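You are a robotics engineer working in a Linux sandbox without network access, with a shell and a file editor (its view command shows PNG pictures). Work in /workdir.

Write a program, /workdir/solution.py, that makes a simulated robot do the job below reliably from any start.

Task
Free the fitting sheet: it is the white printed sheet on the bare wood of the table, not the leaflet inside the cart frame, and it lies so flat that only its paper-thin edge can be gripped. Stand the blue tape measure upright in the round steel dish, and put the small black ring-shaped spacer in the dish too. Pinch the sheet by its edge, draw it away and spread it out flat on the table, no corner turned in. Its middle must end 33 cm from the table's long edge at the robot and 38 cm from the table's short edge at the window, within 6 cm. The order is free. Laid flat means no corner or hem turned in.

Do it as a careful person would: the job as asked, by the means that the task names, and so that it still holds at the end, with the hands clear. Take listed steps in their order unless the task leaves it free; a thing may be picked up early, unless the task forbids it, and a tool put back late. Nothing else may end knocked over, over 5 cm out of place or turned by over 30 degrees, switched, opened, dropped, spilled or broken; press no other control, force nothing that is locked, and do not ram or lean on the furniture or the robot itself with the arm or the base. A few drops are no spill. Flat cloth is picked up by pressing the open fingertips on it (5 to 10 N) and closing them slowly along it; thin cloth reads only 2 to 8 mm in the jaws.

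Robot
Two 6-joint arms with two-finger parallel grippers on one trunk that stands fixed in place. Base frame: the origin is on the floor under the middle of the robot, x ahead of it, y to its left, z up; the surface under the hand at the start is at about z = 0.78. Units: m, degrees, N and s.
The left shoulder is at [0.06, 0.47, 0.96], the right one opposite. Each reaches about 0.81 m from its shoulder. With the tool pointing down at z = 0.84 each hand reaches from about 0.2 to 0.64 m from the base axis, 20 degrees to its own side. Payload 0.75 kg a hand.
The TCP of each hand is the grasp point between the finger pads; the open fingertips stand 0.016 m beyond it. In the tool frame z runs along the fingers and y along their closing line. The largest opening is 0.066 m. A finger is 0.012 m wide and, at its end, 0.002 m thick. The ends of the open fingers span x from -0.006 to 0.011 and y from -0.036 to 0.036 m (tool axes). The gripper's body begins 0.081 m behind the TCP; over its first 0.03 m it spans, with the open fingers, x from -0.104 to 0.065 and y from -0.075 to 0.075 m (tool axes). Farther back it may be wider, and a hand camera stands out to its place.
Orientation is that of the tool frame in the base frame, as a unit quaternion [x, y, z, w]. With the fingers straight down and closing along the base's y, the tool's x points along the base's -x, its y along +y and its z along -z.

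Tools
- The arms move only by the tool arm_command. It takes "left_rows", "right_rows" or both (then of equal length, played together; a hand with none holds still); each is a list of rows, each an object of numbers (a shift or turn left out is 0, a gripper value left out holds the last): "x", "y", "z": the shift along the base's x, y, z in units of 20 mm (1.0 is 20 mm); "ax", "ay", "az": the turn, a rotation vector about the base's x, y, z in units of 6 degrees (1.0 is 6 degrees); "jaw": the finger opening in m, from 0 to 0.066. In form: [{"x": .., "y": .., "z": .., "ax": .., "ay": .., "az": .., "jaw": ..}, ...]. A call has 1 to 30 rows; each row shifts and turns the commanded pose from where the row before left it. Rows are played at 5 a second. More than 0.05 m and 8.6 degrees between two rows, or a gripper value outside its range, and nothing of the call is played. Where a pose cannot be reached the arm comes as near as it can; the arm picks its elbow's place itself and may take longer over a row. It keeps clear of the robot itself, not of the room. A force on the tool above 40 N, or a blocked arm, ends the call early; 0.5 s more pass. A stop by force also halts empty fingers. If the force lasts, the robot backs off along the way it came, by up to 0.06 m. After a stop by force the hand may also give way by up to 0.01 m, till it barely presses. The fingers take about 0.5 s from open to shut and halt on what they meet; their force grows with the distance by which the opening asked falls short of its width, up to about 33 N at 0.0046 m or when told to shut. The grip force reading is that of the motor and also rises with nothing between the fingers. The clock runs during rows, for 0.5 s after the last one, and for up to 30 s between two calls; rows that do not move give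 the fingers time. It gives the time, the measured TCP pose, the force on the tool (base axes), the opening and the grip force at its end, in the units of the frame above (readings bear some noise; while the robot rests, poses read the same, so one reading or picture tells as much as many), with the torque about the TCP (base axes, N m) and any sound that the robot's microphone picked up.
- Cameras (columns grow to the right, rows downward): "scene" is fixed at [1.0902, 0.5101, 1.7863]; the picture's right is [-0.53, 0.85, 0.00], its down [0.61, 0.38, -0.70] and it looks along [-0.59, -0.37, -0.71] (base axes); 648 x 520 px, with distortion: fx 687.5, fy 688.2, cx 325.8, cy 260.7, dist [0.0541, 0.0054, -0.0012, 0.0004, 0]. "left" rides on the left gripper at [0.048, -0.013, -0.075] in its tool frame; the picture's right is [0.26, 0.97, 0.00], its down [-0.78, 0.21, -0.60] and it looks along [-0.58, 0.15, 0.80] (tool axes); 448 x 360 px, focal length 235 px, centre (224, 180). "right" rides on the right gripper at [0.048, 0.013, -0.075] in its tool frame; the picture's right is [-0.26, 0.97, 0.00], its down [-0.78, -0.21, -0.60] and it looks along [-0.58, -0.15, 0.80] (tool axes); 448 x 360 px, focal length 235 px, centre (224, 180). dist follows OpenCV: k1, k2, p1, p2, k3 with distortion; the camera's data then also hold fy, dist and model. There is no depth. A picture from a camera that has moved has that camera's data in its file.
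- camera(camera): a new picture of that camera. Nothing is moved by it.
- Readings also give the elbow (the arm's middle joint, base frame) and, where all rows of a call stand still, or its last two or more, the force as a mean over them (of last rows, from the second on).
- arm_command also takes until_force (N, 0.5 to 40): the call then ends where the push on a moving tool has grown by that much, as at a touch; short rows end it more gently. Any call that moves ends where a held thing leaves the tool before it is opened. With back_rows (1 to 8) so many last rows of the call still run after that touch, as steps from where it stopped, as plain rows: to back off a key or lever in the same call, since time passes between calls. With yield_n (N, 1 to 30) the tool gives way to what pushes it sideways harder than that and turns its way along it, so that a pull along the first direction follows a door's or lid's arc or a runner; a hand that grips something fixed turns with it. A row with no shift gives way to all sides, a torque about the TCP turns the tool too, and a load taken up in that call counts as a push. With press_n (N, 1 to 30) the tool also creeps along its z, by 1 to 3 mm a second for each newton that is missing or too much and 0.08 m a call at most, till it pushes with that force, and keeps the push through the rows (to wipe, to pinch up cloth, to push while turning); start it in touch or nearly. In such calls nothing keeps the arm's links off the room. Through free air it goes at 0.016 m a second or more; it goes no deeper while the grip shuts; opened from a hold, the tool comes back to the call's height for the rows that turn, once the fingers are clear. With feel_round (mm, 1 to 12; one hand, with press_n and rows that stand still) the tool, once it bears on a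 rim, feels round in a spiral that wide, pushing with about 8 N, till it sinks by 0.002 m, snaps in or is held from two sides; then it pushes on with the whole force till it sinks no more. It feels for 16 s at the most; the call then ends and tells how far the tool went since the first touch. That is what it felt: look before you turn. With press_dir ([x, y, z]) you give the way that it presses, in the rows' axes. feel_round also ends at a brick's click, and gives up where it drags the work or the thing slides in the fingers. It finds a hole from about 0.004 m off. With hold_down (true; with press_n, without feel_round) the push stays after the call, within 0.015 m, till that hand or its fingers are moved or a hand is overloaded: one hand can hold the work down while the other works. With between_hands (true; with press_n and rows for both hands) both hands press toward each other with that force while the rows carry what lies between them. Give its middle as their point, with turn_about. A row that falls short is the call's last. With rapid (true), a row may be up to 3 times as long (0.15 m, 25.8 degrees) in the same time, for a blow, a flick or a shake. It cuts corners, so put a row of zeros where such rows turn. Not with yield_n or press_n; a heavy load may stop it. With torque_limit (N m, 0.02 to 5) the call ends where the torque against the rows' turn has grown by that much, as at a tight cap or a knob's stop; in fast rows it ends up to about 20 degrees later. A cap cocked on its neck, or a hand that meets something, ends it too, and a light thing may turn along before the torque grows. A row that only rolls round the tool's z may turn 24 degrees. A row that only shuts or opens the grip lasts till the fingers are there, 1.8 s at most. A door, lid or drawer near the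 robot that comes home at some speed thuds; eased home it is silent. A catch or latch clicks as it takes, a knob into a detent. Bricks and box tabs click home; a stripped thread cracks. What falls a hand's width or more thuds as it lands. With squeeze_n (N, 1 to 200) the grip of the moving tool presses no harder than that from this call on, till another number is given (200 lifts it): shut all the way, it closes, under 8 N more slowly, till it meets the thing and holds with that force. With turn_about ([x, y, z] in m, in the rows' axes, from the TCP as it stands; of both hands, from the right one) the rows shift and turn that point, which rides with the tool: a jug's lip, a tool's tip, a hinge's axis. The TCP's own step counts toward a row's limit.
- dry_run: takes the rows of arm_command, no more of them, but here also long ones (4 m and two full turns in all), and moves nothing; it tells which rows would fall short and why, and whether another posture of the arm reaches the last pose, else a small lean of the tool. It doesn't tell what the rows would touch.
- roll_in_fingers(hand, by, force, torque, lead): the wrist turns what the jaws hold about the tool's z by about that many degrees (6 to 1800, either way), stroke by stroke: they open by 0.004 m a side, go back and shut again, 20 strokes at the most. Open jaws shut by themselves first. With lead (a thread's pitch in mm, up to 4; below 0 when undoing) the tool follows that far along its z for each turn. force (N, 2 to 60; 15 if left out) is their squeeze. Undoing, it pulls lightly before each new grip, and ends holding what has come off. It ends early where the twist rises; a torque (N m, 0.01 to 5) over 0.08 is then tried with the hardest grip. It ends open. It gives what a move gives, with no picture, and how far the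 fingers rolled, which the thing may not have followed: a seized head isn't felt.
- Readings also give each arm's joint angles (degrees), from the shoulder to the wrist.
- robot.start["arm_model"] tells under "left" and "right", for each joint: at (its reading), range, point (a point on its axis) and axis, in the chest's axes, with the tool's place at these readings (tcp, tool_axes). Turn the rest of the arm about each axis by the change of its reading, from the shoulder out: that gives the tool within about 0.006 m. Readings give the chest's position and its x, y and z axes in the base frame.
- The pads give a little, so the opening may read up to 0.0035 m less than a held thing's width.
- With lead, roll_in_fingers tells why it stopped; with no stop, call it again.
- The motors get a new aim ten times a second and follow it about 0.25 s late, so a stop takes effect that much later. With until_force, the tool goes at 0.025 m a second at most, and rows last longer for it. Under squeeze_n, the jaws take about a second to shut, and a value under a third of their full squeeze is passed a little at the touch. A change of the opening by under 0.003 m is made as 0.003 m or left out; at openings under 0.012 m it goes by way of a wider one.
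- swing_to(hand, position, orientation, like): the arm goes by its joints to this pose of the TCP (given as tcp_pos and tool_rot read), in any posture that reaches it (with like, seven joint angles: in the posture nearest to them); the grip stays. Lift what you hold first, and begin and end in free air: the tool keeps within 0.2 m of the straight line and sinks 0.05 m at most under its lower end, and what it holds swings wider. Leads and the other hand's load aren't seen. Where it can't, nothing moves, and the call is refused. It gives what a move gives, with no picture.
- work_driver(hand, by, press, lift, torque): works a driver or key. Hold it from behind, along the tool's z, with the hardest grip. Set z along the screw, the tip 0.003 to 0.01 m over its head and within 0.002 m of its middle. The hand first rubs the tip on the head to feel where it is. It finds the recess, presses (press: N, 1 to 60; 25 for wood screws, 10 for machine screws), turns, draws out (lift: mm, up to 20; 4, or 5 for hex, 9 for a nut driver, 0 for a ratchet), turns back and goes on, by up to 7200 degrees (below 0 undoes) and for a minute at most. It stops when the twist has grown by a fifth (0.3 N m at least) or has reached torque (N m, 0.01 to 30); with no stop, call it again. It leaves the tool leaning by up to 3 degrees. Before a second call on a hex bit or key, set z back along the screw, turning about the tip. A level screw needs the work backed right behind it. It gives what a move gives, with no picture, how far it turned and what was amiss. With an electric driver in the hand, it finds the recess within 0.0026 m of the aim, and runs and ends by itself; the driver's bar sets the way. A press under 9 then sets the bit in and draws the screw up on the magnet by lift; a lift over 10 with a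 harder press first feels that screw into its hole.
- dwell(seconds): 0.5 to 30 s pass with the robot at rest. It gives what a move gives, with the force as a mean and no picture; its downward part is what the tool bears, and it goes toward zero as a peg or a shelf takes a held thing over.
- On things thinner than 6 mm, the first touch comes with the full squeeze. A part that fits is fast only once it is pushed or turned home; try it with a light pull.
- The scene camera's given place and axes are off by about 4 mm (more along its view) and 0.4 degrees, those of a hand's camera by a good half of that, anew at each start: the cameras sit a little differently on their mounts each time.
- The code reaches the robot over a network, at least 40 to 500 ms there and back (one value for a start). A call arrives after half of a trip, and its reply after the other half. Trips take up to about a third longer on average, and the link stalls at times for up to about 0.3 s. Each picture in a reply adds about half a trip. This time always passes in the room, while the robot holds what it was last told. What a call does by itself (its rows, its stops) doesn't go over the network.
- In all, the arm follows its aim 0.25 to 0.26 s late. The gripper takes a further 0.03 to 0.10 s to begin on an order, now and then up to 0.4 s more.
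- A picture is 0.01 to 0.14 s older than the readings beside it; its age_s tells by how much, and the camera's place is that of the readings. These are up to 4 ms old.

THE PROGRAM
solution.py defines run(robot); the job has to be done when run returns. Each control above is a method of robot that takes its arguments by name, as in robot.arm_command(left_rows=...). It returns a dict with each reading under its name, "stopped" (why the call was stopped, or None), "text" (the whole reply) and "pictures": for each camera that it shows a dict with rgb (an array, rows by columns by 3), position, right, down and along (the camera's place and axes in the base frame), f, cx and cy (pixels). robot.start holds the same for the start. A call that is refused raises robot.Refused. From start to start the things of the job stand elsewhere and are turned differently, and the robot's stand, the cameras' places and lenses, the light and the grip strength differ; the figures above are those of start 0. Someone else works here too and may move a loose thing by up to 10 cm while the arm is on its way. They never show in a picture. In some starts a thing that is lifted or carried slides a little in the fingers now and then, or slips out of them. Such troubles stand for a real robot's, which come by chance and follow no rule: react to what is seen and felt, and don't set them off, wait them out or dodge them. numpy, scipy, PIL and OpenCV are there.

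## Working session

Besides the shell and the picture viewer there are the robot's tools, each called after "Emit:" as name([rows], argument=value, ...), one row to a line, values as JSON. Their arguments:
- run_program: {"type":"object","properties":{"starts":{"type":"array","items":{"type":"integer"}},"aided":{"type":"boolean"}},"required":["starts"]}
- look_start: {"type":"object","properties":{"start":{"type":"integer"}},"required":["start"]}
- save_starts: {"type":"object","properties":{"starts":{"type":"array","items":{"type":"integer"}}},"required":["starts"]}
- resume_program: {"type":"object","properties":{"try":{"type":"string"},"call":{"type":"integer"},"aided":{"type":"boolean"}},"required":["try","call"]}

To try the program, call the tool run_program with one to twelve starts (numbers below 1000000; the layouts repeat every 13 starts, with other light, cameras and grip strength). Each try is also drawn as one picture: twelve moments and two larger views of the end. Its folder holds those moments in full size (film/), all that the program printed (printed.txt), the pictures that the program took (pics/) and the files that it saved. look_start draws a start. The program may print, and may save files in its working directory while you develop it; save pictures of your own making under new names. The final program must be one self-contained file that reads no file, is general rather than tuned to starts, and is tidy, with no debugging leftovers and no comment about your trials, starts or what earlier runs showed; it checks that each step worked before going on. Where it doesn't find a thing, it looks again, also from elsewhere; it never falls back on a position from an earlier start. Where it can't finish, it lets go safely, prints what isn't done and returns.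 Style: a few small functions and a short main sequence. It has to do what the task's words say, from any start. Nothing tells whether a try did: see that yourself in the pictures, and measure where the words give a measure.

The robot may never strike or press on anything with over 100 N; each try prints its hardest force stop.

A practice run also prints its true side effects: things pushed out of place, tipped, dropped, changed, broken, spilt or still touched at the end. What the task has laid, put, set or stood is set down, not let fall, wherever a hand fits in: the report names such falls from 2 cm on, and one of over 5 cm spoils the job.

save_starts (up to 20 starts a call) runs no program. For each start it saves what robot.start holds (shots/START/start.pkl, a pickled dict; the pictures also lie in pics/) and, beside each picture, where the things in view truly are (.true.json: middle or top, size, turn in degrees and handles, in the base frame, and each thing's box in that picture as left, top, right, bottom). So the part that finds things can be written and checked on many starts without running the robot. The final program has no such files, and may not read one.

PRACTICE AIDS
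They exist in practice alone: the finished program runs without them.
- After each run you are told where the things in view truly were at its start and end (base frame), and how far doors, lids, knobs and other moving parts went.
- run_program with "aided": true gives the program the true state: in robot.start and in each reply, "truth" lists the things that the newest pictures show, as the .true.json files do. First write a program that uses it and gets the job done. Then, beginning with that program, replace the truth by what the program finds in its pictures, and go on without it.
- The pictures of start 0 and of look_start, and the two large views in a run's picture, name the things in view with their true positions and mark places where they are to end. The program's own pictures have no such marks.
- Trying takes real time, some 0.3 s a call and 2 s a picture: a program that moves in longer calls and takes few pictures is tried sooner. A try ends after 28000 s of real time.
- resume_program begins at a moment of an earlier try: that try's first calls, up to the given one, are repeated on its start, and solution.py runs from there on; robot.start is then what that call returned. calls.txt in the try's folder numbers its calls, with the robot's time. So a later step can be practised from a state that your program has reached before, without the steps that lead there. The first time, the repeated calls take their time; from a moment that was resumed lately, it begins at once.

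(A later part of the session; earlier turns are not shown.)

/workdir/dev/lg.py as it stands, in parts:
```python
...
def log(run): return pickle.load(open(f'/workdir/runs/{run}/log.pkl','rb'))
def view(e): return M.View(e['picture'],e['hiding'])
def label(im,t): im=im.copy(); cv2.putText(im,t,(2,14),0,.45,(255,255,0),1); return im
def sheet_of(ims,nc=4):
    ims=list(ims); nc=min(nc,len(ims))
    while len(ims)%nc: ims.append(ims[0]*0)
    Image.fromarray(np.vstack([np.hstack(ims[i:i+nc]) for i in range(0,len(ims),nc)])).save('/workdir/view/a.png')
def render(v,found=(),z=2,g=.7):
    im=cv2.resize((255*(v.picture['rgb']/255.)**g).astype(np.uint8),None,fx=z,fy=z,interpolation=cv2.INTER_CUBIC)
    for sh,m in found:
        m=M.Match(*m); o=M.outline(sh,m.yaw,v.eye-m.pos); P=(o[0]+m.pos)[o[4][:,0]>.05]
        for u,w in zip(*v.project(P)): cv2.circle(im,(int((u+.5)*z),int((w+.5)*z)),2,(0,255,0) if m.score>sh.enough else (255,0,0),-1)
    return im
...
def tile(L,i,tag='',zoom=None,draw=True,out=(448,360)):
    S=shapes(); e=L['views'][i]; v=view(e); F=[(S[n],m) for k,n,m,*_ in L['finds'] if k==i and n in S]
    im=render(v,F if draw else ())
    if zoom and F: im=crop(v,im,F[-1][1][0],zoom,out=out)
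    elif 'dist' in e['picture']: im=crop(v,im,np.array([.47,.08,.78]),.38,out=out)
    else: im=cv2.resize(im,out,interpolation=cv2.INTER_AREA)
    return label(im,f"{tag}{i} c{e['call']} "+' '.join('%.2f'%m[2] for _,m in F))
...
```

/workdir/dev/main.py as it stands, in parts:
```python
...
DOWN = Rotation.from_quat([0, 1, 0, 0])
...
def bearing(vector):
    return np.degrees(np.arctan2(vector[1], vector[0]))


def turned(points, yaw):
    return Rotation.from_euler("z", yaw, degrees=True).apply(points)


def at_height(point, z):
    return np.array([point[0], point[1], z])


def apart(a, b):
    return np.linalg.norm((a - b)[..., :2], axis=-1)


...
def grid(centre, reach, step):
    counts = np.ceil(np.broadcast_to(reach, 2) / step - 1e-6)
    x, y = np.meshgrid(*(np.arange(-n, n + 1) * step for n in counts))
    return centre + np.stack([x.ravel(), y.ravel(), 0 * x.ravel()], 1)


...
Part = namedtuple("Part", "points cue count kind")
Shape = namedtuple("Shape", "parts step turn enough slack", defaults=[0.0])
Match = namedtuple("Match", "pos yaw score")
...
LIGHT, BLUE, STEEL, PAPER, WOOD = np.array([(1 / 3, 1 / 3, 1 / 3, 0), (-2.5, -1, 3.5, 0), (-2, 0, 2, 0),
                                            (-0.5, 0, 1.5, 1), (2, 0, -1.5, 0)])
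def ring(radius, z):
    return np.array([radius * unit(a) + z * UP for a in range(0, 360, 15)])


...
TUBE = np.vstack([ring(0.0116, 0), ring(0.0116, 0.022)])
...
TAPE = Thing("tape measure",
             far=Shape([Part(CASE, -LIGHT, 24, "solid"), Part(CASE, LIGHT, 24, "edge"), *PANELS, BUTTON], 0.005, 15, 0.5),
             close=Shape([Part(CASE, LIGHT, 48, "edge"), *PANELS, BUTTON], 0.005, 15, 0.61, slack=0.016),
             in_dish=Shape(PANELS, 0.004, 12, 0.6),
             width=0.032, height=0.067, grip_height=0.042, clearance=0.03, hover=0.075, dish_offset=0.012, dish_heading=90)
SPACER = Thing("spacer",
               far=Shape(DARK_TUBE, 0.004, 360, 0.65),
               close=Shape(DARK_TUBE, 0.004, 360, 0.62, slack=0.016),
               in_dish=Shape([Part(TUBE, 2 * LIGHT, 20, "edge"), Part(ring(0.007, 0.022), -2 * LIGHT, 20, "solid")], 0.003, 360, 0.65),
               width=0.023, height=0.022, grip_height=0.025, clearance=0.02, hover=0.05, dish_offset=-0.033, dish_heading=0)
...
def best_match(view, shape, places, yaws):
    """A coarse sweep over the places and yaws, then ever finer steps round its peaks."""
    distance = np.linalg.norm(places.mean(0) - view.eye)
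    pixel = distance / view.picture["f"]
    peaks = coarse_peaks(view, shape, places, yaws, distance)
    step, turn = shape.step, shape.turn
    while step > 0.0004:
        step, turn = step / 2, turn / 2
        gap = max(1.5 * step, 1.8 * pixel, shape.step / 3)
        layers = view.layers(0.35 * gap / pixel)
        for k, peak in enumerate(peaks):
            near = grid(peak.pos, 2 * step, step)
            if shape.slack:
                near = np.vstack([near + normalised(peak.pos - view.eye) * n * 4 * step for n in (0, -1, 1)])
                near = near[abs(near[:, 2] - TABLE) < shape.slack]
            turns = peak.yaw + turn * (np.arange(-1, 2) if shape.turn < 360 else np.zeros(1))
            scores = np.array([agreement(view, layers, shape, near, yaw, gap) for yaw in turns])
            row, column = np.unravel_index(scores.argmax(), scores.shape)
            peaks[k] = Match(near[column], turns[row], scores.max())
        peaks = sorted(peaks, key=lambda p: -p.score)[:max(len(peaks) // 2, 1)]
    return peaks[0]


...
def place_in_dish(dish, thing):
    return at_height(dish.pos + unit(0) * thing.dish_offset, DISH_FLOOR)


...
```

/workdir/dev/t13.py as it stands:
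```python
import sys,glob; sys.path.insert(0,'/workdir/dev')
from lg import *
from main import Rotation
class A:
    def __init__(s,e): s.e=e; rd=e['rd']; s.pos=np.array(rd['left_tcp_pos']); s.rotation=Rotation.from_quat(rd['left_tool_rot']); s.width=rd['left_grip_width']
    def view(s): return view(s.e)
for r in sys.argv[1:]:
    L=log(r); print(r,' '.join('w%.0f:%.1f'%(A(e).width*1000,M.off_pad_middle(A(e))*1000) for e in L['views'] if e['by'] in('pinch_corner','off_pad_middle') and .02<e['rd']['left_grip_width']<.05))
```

Emit:
run_program(starts=[110,111,113,114,116], aided=true)

```text
start 110: the program ran to its end; ended at 683 s after 417 calls; force stops 0; side effects: none; picture: runs/071_start110/film.png
truly, at the start (base frame, m): tape measure middle [0.367, 0.173, 0.814], turned 39.0 degrees; parts dish top [0.38, -0.14, 0.802], turned 90.0 degrees; wheel spacer middle [0.377, 0.079, 0.791], turned 33.0 degrees; wheel fitting sheet middle [0.415, 0.135, 0.78], its own corners [[0.533, 0.001, 0.78], [0.513, 0.284, 0.78], [0.297, 0.269, 0.78], [0.317, -0.014, 0.78]], 100% lying open; assembly table right end top [0.61, 0.14, 0.78], turned 90.0 degrees; steel parts dish middle [0.38, -0.14, 0.809], turned 90.0 degrees; lock nut middle [0.512, -0.218, 0.849], turned 90.0 degrees
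truly, at the end (base frame, m): tape measure middle [0.398, -0.126, 0.836], turned -92.0 degrees; wheel spacer middle [0.338, -0.128, 0.813], turned -21.0 degrees; wheel fitting sheet middle [0.365, 0.149, 0.78], its own corners [[0.496, 0.028, 0.78], [0.447, 0.308, 0.78], [0.234, 0.27, 0.778], [0.284, -0.01, 0.78]], 100% lying open; assembly table right end top [0.61, 0.14, 0.78], turned 90.0 degrees; steel parts dish middle [0.38, -0.138, 0.809], turned 93.0 degrees; lock nut middle [0.512, -0.218, 0.849], turned 90.0 degrees; lock nut middle [0.333, -0.542, 0.849], turned 90.0 degrees
Not done: the sheet is not seen flat at its place.
hov+ gra+ set put+ see+ sto+ hov+ gra+ set pas hov+ gra+ set put+ see+ sto+ see+ see+ sur+ sli sur+ sco+ pin- sur+ sli sur+ sli sur+ sli sur+ sli sur+ sli sur+ sli sur+ sli sur+ sco+ pin- sur+ sco+ pin- sur+ sli sur+ sli sur+ sli stops 0

start 111: the program ran to its end; ended at 878 s after 783 calls; force stops 0; side effects: none; picture: runs/071_start111/film.png
truly, at the start (base frame, m): tape measure middle [0.456, 0.156, 0.814], turned 43.0 degrees; parts dish top [0.38, -0.14, 0.802], turned 90.0 degrees; wheel spacer middle [0.474, 0.057, 0.791], turned -69.0 degrees; wheel fitting sheet middle [0.415, 0.135, 0.78], its own corners [[0.533, 0.001, 0.78], [0.513, 0.284, 0.78], [0.297, 0.269, 0.78], [0.317, -0.014, 0.78]], 100% lying open; assembly table right end top [0.61, 0.14, 0.78], turned 90.0 degrees; steel parts dish middle [0.38, -0.14, 0.809], turned 90.0 degrees; lock nut middle [0.512, -0.218, 0.849], turned 90.0 degrees
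truly, at the end (base frame, m): tape measure middle [0.397, -0.127, 0.836], turned -91.0 degrees; wheel spacer middle [0.347, -0.14, 0.813], turned -156.0 degrees; wheel fitting sheet middle [0.372, 0.132, 0.78], its own corners [[0.491, -0.001, 0.78], [0.469, 0.282, 0.78], [0.254, 0.265, 0.78], [0.276, -0.018, 0.78]], 100% lying open; assembly table right end top [0.61, 0.14, 0.78], turned 90.0 degrees; steel parts dish middle [0.38, -0.14, 0.809], turned 90.0 degrees; lock nut middle [0.512, -0.218, 0.849], turned 90.0 degrees
Not done: the sheet is not seen flat at its place.
hov+ gra+ set pas hov+ gra+ put- hov+ gra+ set put+ see+ sto+ hov+ gra+ pas hov+ gra+ set pas hov+ gra+ put- hov+ gra+ set put+ see+ sto+ see+ see+ sur+ sli sur+ sco+ pin- sur+ sco+ pin- sur+ sco+ pin- sur+ sco+ pin- sur+ sco+ pin- sur+ sco+ pin- sur+ sco+ pin- sur+ sco+ pin- sur+ sco+ pin- sur+ sco+ pin- sur+ sco+ pin- sur+ sco+ pin- sur+ sco+ pin- stops 2

start 113: the program ran to its end; ended at 846 s after 660 calls; force stops 0; side effects: none; picture: runs/071_start113/film.png
truly, at the start (base frame, m): tape measure middle [0.349, 0.246, 0.814], turned -165.0 degrees; parts dish top [0.38, -0.14, 0.802], turned 90.0 degrees; wheel spacer middle [0.364, 0.129, 0.791], turned -128.0 degrees; wheel fitting sheet middle [0.415, 0.135, 0.78], its own corners [[0.533, 0.001, 0.78], [0.513, 0.284, 0.78], [0.297, 0.269, 0.78], [0.317, -0.014, 0.78]], 100% lying open; assembly table right end top [0.61, 0.14, 0.78], turned 90.0 degrees; steel parts dish middle [0.38, -0.14, 0.809], turned 90.0 degrees; lock nut middle [0.512, -0.218, 0.849], turned 90.0 degrees; tow handle middle [0.763, 0.4, 0.793], turned 90.0 degrees; rubber mallet middle [0.9, 0.245, 0.809], turned -177.0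 degrees
truly, at the end (base frame, m): tape measure middle [0.393, -0.132, 0.836], turned 97.0 degrees; parts dish top [0.38, -0.14, 0.802], turned 90.0 degrees; wheel fitting sheet middle [0.378, 0.125, 0.78], its own corners [[0.505, -0.001, 0.78], [0.466, 0.281, 0.78], [0.252, 0.251, 0.78], [0.291, -0.03, 0.78]], 100% lying open; assembly table right end top [0.61, 0.14, 0.78], turned 90.0 degrees; steel parts dish middle [0.38, -0.14, 0.809], turned 90.0 degrees; lock nut middle [0.512, -0.218, 0.849], turned 90.0 degrees
Not done: the sheet is not seen flat at its place.
hov+ gra+ set pas hov+ gra+ set put+ see+ sto+ hov+ gra+ pas hov+ gra+ set pas hov+ gra+ set put+ see+ sto+ see+ see+ sur+ sli sur+ sco+ pin- sur+ sco+ pin- sur+ sco+ pin- sur+ sco+ pin- sur+ sli sur+ sli sur+ sli sur+ sli sur+ sli sur+ sli sur+ sli sur+ sli sur+ sli stops 1

start 114: the program ran to its end; ended at 1023 s after 729 calls; force stops 0; side effects: none; picture: runs/071_start114/film.png
truly, at the start (base frame, m): tape measure middle [0.307, 0.281, 0.814], turned 45.0 degrees; parts dish top [0.38, -0.09, 0.802], turned 90.0 degrees; wheel spacer middle [0.513, 0.054, 0.791], turned 73.0 degrees; wheel fitting sheet middle [0.415, 0.185, 0.78], its own corners [[0.533, 0.051, 0.78], [0.513, 0.334, 0.78], [0.297, 0.319, 0.78], [0.317, 0.036, 0.78]], 100% lying open; assembly table right end top [0.61, 0.19, 0.78], turned 90.0 degrees; steel parts dish middle [0.38, -0.09, 0.809], turned 90.0 degrees; lock nut middle [0.513, -0.168, 0.849], turned 90.0 degrees; tow handle middle [0.762, 0.45, 0.793], turned 90.0 degrees
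truly, at the end (base frame, m): tape measure middle [0.395, -0.091, 0.836], turned -85.0 degrees; wheel spacer middle [0.352, -0.089, 0.813], turned -14.0 degrees; wheel fitting sheet middle [0.376, 0.189, 0.78], its own corners [[0.5, 0.06, 0.78], [0.467, 0.342, 0.78], [0.252, 0.318, 0.78], [0.285, 0.035, 0.78]], 100% lying open; assembly table right end top [0.61, 0.19, 0.78], turned 90.0 degrees; steel parts dish middle [0.38, -0.09, 0.809], turned 90.0 degrees; lock nut middle [0.513, -0.168, 0.849], turned 90.0 degrees
Not done: the sheet is not seen flat at its place.
hov+ gra+ set pas hov+ gra+ set put+ see+ sto+ hov hov hov+ gra+ pas hov+ gra+ set pas hov+ gra+ put- hov+ gra+ set put+ see+ sto+ see+ see+ sur+ sli sur+ sco+ pin- sur+ sco+ pin- sur+ sco+ pin- sur+ sli sur+ sco+ pin- sur+ sco+ pin- sur+ sco+ pin- sur+ sli sur+ sco+ pin- sur+ sco+ pin- sur+ sli sur+ sco+ pin- sur+ sco+ pin- stops 2

start 116: the program ran to its end; ended at 691 s after 619 calls; force stops 0; side effects: spacer was dropped, not set down; wheel spacer was let fall 5 cm into its place; picture: runs/071_start116/film.png
truly, at the start (base frame, m): tape measure middle [0.423, 0.082, 0.814], turned -57.0 degrees; parts dish top [0.38, -0.14, 0.802], turned 90.0 degrees; wheel spacer middle [0.459, 0.16, 0.791], turned 158.0 degrees; wheel fitting sheet middle [0.415, 0.135, 0.78], its own corners [[0.533, 0.001, 0.78], [0.513, 0.284, 0.78], [0.297, 0.269, 0.78], [0.317, -0.014, 0.78]], 100% lying open; assembly table right end top [0.61, 0.14, 0.78], turned 90.0 degrees; steel parts dish middle [0.38, -0.14, 0.809], turned 90.0 degrees; lock nut middle [0.512, -0.218, 0.849], turned 90.0 degrees
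truly, at the end (base frame, m): tape measure middle [0.381, -0.121, 0.836], turned -85.0 degrees; parts dish top [0.38, -0.14, 0.802], turned 90.0 degrees; wheel spacer middle [0.348, -0.143, 0.813], turned 109.0 degrees; wheel fitting sheet middle [0.363, 0.136, 0.78], its own corners [[0.491, 0.012, 0.78], [0.449, 0.292, 0.78], [0.235, 0.26, 0.778], [0.278, -0.021, 0.78]], 100% lying open; assembly table right end top [0.61, 0.14, 0.78], turned 90.0 degrees; steel parts dish middle [0.38, -0.14, 0.809], turned 90.0 degrees; lock nut middle [0.512, -0.218, 0.849], turned 90.0 degrees
Not done: the sheet is not seen flat at its place.
hov+ gra+ set pas hov+ gra+ put- hov+ gra+ put- hov+ gra+ set put+ see+ sto+ hov+ gra+ set pas hov+ gra+ put- hov hov hov hov hov hov sto+ see+ see+ sur+ sli sur+ sco+ pin- sur+ sco+ pin- sur+ sli sur+ sli sur+ sli sur+ sco+ pin- sur+ sco+ pin- sur+ sli sur+ sli sur+ sli sur+ sli sur+ sli sur+ sco+ pin- stops 1
```

```bash
cd /workdir && cat > dev/sv.py <<'E'
import sys; sys.path.insert(0,'/workdir/dev')
from lg import *
for r in sys.argv[1:]:
    L=log(r); out=[]
    for i,e in enumerate(L['views']):
        F={n:M.Match(*m) for k,n,m,c in L['finds'] if k==i}
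        if 'TABLE_CORNER' not in F: continue
        p,t=F['SHEET_CORNER'],F['TABLE_CORNER']; T=e['truth']; C=np.array(T['wheel fitting sheet']['own_corners']); tc=np.array(T['assembly table right end']['top'])-M.GOAL
        err=M.turned(p.pos-t.pos,-t.yaw)-(C[2]-tc)
        out.append('x%.0f e%.0f,%.0f,%.0f t%.0f'%(C[2,0]*1000,*err[:2]*1000,p.yaw-t.yaw-M.bearing(C[0]-C[3]),t.yaw))
    print(r,' | '.join(out[:7]))
E
python3 dev/sv.py 071_start{110,111,113,114,116}; python3 dev/t13.py 071_start{110,111,113,114,116} | cut -c1-130;  python3 - <<'E'
import sys; sys.path.insert(0,'dev')
from lg import *
ims=[]
for r in ('071_start111','071_start113','071_start116'):
    L=log(r); I=[i for i,e in enumerate(L['views']) if e['by'] in('scoop_corner','off_pad_middle')][1:7]
    for i in I:
        e=L['views'][i]; C=np.array(e['truth']['wheel fitting sheet']['own_corners'])
        ims.append(label(cv2.resize(render(view(e),g=.55)[100:480,300:780],(300,238),interpolation=cv2.INTER_AREA),r[9:]+' %d z%.0f w%.0f'%(i,(C[2,2]-.78)*1000,e['rd']['left_grip_width']*1000)))
sheet_of(ims,6)
E
```

```text
071_start110 x290 e-3,-0,1 t2 | x240 e0,0,-0 t1 | x236 e0,0,-1 t2 | x235 e0,0,-0 t2 | x234 e-0,1,-1 t2 | x238 e0,0,-0 t1 | x238 e-0,-1,0 t2
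071_start111 x294 e-2,1,0 t-4 | x246 e-1,2,-0 t-4 | x246 e-1,1,1 t-4 | x247 e-2,1,1 t-4 | x249 e0,-3,1 t-4 | x249 e-3,-0,-0 t-4 | x249 e-2,0,2 t-4
071_start113 x298 e-4,-4,0 t1 | x244 e1,-3,0 t-1 | x244 e-1,-3,-0 t-0 | x251 e-3,-3,2 t-0 | x251 e-2,-4,1 t-0 | x252 e-93,-24,3 t-4 | x252 e-318,5,-20 t19
071_start114 x297 e4,-0,2 t1 | x246 e-0,-5,1 t1 | x245 e1,-5,0 t1 | x247 e0,-6,-1 t1 | x248 e1,-6,-1 t1 | x248 e-1,-8,3 t1 | x247 e1,-6,0 t1
071_start116 x296 e1,-1,0 t2 | x242 e2,-2,3 t1 | x238 e4,-3,2 t1 | x233 e2,0,1 t2 | x233 e1,2,0 t2 | x236 e-0,2,1 t2 | x240 e1,2,0 t2
071_start110 w45:19.5 w45:19.5 w45:19.5 w28:19.5 w28:19.5 w28:19.5 w45:19.5 w45:19.5 w45:19.5 w28:19.5 w28:19.5 w28:19.5 w45:19.5 
071_start111 w46:19.5 w46:19.5 w46:19.5 w28:19.5 w28:19.5 w28:19.5 w45:19.5 w45:19.5 w45:19.5 w28:19.5 w28:19.5 w28:19.5 w45:19.5 
071_start113 w45:19.5 w45:19.5 w45:19.5 w28:19.5 w28:19.5 w28:19.5 w45:19.5 w45:19.5 w45:19.5 w28:19.5 w28:19.5 w28:19.5 w45:19.5 
071_start114 w45:19.5 w45:19.5 w45:19.5 w28:19.5 w28:19.5 w28:19.5 w45:19.5 w45:19.5 w45:19.5 w28:19.5 w28:19.5 w28:19.5 w45:19.5 
071_start116 w45:19.5 w45:19.5 w45:19.5 w28:19.5 w28:19.5 w28:19.5 w45:19.5 w45:19.5 w45:19.5 w28:19.5 w28:19.5 w28:19.5 w45:19.5 
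```

```bash
cd /workdir && cat > dev/lost.py <<'E'
import sys; sys.path.insert(0,'/workdir/dev')
from lg import *
ims=[]
for r in sys.argv[1:]:
    L=log(r); C=[c for c in L['calls'] if c['k']=='arm_command']
    for i,c in enumerate(C):
        if c['by'][1:3]!=['jaw','grasp']: continue
        side='left' if 'left_rows' in c['rows'] else 'right'; w=c['rd'][side+'_grip_width']; nm='tape measure' if w>.027 else 'wheel spacer'
        j=i+1
        while j<len(C) and any(b in('carry','set_down','press') for b in C[j]['by']): j+=1
        e=C[j-1]; p=np.array(c['rd'][side+'_tcp_pos']); t=c['truth'][nm]; we=e['rd'][side+'_grip_width']; lost='press' not in e['by']
        print(r[9:],c['n'],side[0],nm[:1],'z%.0f w%.1f F%.0f'%((p[2]-.78)*1000,w*1000,c['rd'][side+'_grasp_force']),'tilt',t['tilt'],('LOST after %d: %s w%.1f F%.0f lift %.0f -> %s tilt %s'%(j-1-i,e['by'][3],we*1000,e['rd'][side+'_grasp_force'],(e['rd'][side+'_tcp_pos'][2]-p[2])*1000,np.round((np.array(e['truth'][nm]['centre'])-t['centre'])*1000),e['truth'][nm]['tilt'])) if lost else '',end='\n' if lost else ' | ')
E
python3 dev/lost.py 071_start{110,111,113,114,116}
```

```text
110 22 r w z15 w21.4 F33 tilt 0  | 110 58 l t z48 w31.7 F32 tilt 1  | 110 93 r t z39 w31.7 F33 tilt 0  | 111 22 l w z27 w21.4 F33 tilt 2  | 111 59 r w z15 w23.0 F33 tilt 1 LOST after 2: carry w23.0 F0 lift 78 -> [-1.  2. 78.] tilt 2
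111 86 r w z15 w21.3 F33 tilt 3  | 111 130 l t z48 w31.6 F33 tilt 1 LOST after 5: carry w0.0 F26 lift 44 -> [-35. -46.   0.] tilt 1
111 160 l t z51 w31.6 F33 tilt 1  | 111 196 r t z38 w31.8 F33 tilt 0 LOST after 2: carry w0.0 F24 lift 87 -> [-14. -17.   0.] tilt 1
111 222 r t z36 w31.6 F33 tilt 1  | 113 21 l w z26 w21.1 F32 tilt 1  | 113 52 r w z19 w22.7 F32 tilt 1  | 113 90 l t z46 w31.7 F33 tilt 1 LOST after 5: carry w0.0 F25 lift 42 -> [  5. -62.   0.] tilt 0
113 112 l t z47 w31.7 F32 tilt 1  | 113 146 r t z33 w32.3 F32 tilt 0  | 114 33 l w z29 w21.4 F30 tilt 3  | 114 64 r w z23 w22.1 F31 tilt 1  | 114 160 l t z41 w32.2 F30 tilt 0 LOST after 3: carry w0.0 F23 lift 43 -> [  1. -44.   0.] tilt 1
114 185 l t z42 w31.7 F30 tilt 1  | 114 214 r t z43 w31.7 F30 tilt 1 LOST after 2: carry w0.0 F22 lift 56 -> [-6. -9.  0.] tilt 1
114 246 r t z44 w32.3 F30 tilt 1  | 116 27 l t z43 w31.6 F33 tilt 1  | 116 65 r t z47 w31.6 F32 tilt 1 LOST after 2: carry w0.0 F26 lift 55 -> [ -1. -11.   0.] tilt 1
116 91 r t z46 w31.9 F33 tilt 1 LOST after 2: carry w32.8 F0 lift 80 -> [ 7. -4.  3.] tilt 4
116 118 r t z46 w31.9 F33 tilt 1  | 116 160 l w z26 w21.2 F33 tilt 0  | 116 194 r w z25 w22.6 F33 tilt 1 LOST after 6: carry w22.3 F0 lift 73 -> [  -1. -157.   76.] tilt 3
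```

```bash
cd /workdir && python3 - <<'E'
import sys; sys.path.insert(0,'dev')
from lg import *
L=log('071_start113'); I=[k for k,n,m,c in L['finds'] if n=='TABLE_CORNER']
sheet_of([tile(L,i) for i in I[4:7]]+[tile(log('071_start114'),[k for k,n,m,c in log('071_start114')['finds'] if n=='TABLE_CORNER'][1])],4)
for r in (110,111,113,114,116): print(r,[round(float(m[2]),2) for k,n,m,c in log(f'071_start{r}')['finds'] if n=='TABLE_CORNER'][:9])
E
```

```text
110 [0.76, 0.75, 0.75, 0.75, 0.75, 0.75, 0.74, 0.74, 0.74]
111 [0.8, 0.78, 0.75, 0.76, 0.77, 0.77, 0.75, 0.76, 0.75]
113 [0.78, 0.77, 0.76, 0.76, 0.76, 0.67, 0.5, 0.5, 0.76]
114 [0.85, 0.88, 0.88, 0.88, 0.88, 0.88, 0.88, 0.88, 0.88]
116 [0.81, 0.75, 0.74, 0.76, 0.75, 0.74, 0.75, 0.76, 0.77]
```

View /workdir/view/a.png

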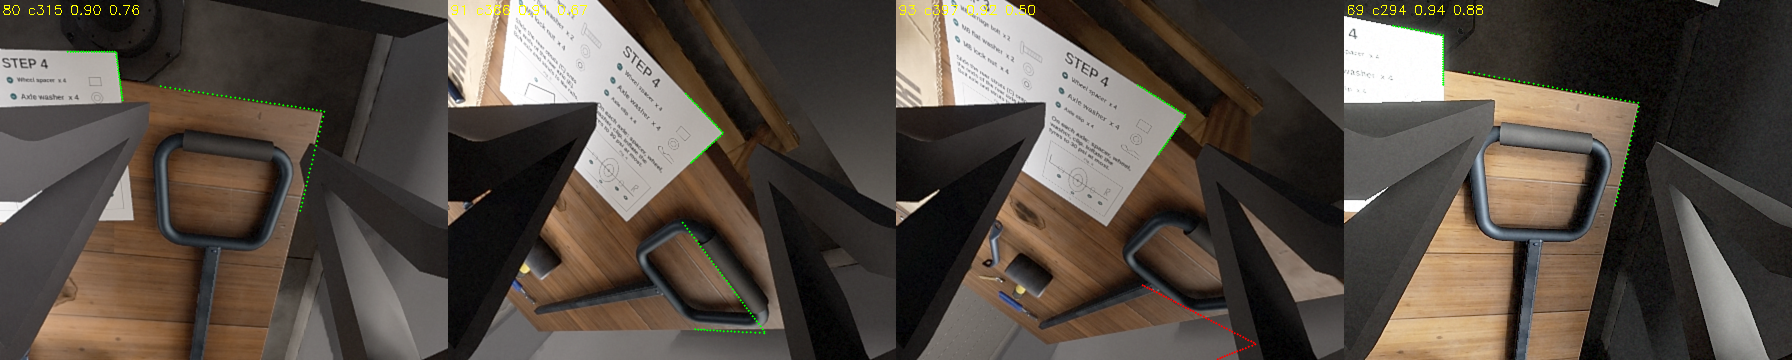

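```bash
cd /workdir && python3 - <<'E'
import sys; sys.path.insert(0,'dev')
from lg import *
from main import Rotation
L=log('071_start113')
for c in L['calls']:
    if 345<=c['n']<=378 and 'left_rows' in c['rows'] and c['n']%2==0:
        rd=c['rd']; e=(Rotation.from_quat(rd['left_tool_rot'])*M.DOWN.inv()).as_euler('ZYX',degrees=True); R=c['rows']['left_rows']
        print(c['n'],c['by'][3][:5],[round(sum(q.get(k,0) for q in R)*20) for k in 'xyz'],np.round(np.array(rd['left_tcp_pos'])*1000).astype(int),e.round().astype(int),end=' | ')
print(rd['left_joint angles'])
E
```

```text
346 lay_s [0, 0, 12] [234 214 825] [ 35   1 -30] | 348 work [0, 0, 0] [234 212 828] [ 35   0 -30] | 350 rise [0, 0, 82] [213 240 899] [ 35   0 -30] | 352 park [-54, -46, 128] [212 234 923] [ 34  -1 -30] | 354 park [-51, -43, 126] [209 232 926] [ 32  -2 -30] | 358 trave [112, 153, 82] [206 231 928] [ 31  -2 -29] | 360 trave [112, 152, 80] [206 232 930] [ 31  -2 -29] | 362 trave [113, 149, 80] [206 234 930] [ 30  -3 -28] | 364 trave [112, 148, 79] [207 236 932] [ 30  -3 -28] | 368 trave [214, -110, -4] [208 235 935] [ 30  -4 -28] | 370 trave [213, -109, -5] [209 233 937] [ 28  -4 -28] | 372 trave [211, -105, -128] [211 230 937] [ 26  -5 -28] | 374 trave [210, -104, -125] [212 227 933] [ 25  -6 -27] | 376 g [0, 0, 0] [216 221 916] [ 24  -6 -28] | 378 lay_s [74, 32, 0] [221 225 910] [ 24  -7 -27] | [58.1, -19.2, 0.0, 145.0, 175.3, -26.8, -96.1]
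```

```bash
cd /workdir && sed -i 's/near = near\[abs(near\[:, 2\] - TABLE) < shape.slack\]/near = near[abs(near[:, 2] - places[0, 2]) < shape.slack]/' dev/main.py && cat > dev/t17.py <<'E'
import sys,glob; sys.path.insert(0,'/workdir/dev')
from lg import *
from main import Part,Shape,TUBE,LIGHT,ring
from multiprocessing import Pool
cv2.setNumThreads(1)
V={'dark':M.SPACER.close,'dish':M.SPACER.in_dish._replace(slack=.016,step=.004),
 'mix':Shape([Part(TUBE,1.5*LIGHT,24,'edge'),Part(ring(.0075,.022),-1.5*LIGHT,16,'solid')],.004,360,.6,.016)}
W={'close':M.TAPE.close,'lobes':M.TAPE.in_dish}
J=[]
for r in sorted(glob.glob('/workdir/runs/06[19]*')+glob.glob('/workdir/runs/071*')):
    L=log(r.split('/')[-1]); n0={}
    for k,n,m,c in L['finds']:
        e=L['views'][k]; s=np.array(e['truth']['wheel spacer']['centre']); t=np.array(e['truth']['tape measure']['centre']); key=None
        if e['by']=='hover' and n[:2] in('sp','ta'):
            d=M.apart(s,c); key='table+' if d<.04 and n[0]=='s' else 'table-' if d>.1 else None; c=M.at_height(c,.78); reach=.05
        if e['by']=='seen_in_dish' and n=='DISH':
            dish=M.Match(*m); key='dish+' if s[2]>.805 or s[1]<-.05 else 'dish-'; c=M.place_in_dish(dish,M.SPACER); reach=.025
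            if n0.get('t',0)<2: J.append(('tape+' if t[2]>.83 else 'tape-',e,M.place_in_dish(dish,M.TAPE),.025)); n0['t']=n0.get('t',0)+1
        if key and n0.get(key,0)<2: J.append((key,e,c,reach)); n0[key]=n0.get(key,0)+1
def f(j):
    return [M.best_match(view(j[1]),S,M.grid(j[2],j[3],S.step),90+S.turn*np.arange(-(36//S.turn),36//S.turn+1)) for S in (W if j[0][:4]=='tape' else V).values()]
R=Pool(2).map(f,J)
for key in 'table+ table- dish+ dish- tape+ tape-'.split():
    X=np.array([[m.score for m in r] for j,r in zip(J,R) if j[0]==key]); X=np.sort(X,0); X=X[:3] if key[-1]=='+' else X[-3:]
    print(key,dict(zip(W if key[:4]=='tape' else V,X.T.round(2).tolist())))
E
python3 dev/t17.py
```

```text
table+ {'dark': [0.75, 0.78, 0.79], 'dish': [0.83, 0.85, 0.85], 'mix': [0.82, 0.83, 0.84]}
table- {'dark': [0.53, 0.56, 0.57], 'dish': [0.73, 0.74, 0.76], 'mix': [0.67, 0.69, 0.69]}
dish+ {'dark': [0.37, 0.39, 0.39], 'dish': [0.65, 0.68, 0.76], 'mix': [0.6, 0.6, 0.68]}
dish- {'dark': [0.38, 0.4, 0.41], 'dish': [0.64, 0.65, 0.81], 'mix': [0.55, 0.57, 0.74]}
tape+ {'close': [0.55, 0.56, 0.56], 'lobes': [0.73, 0.79, 0.82]}
tape- {'close': [0.48, 0.48, 0.49], 'lobes': [0.5, 0.54, 0.56]}
```

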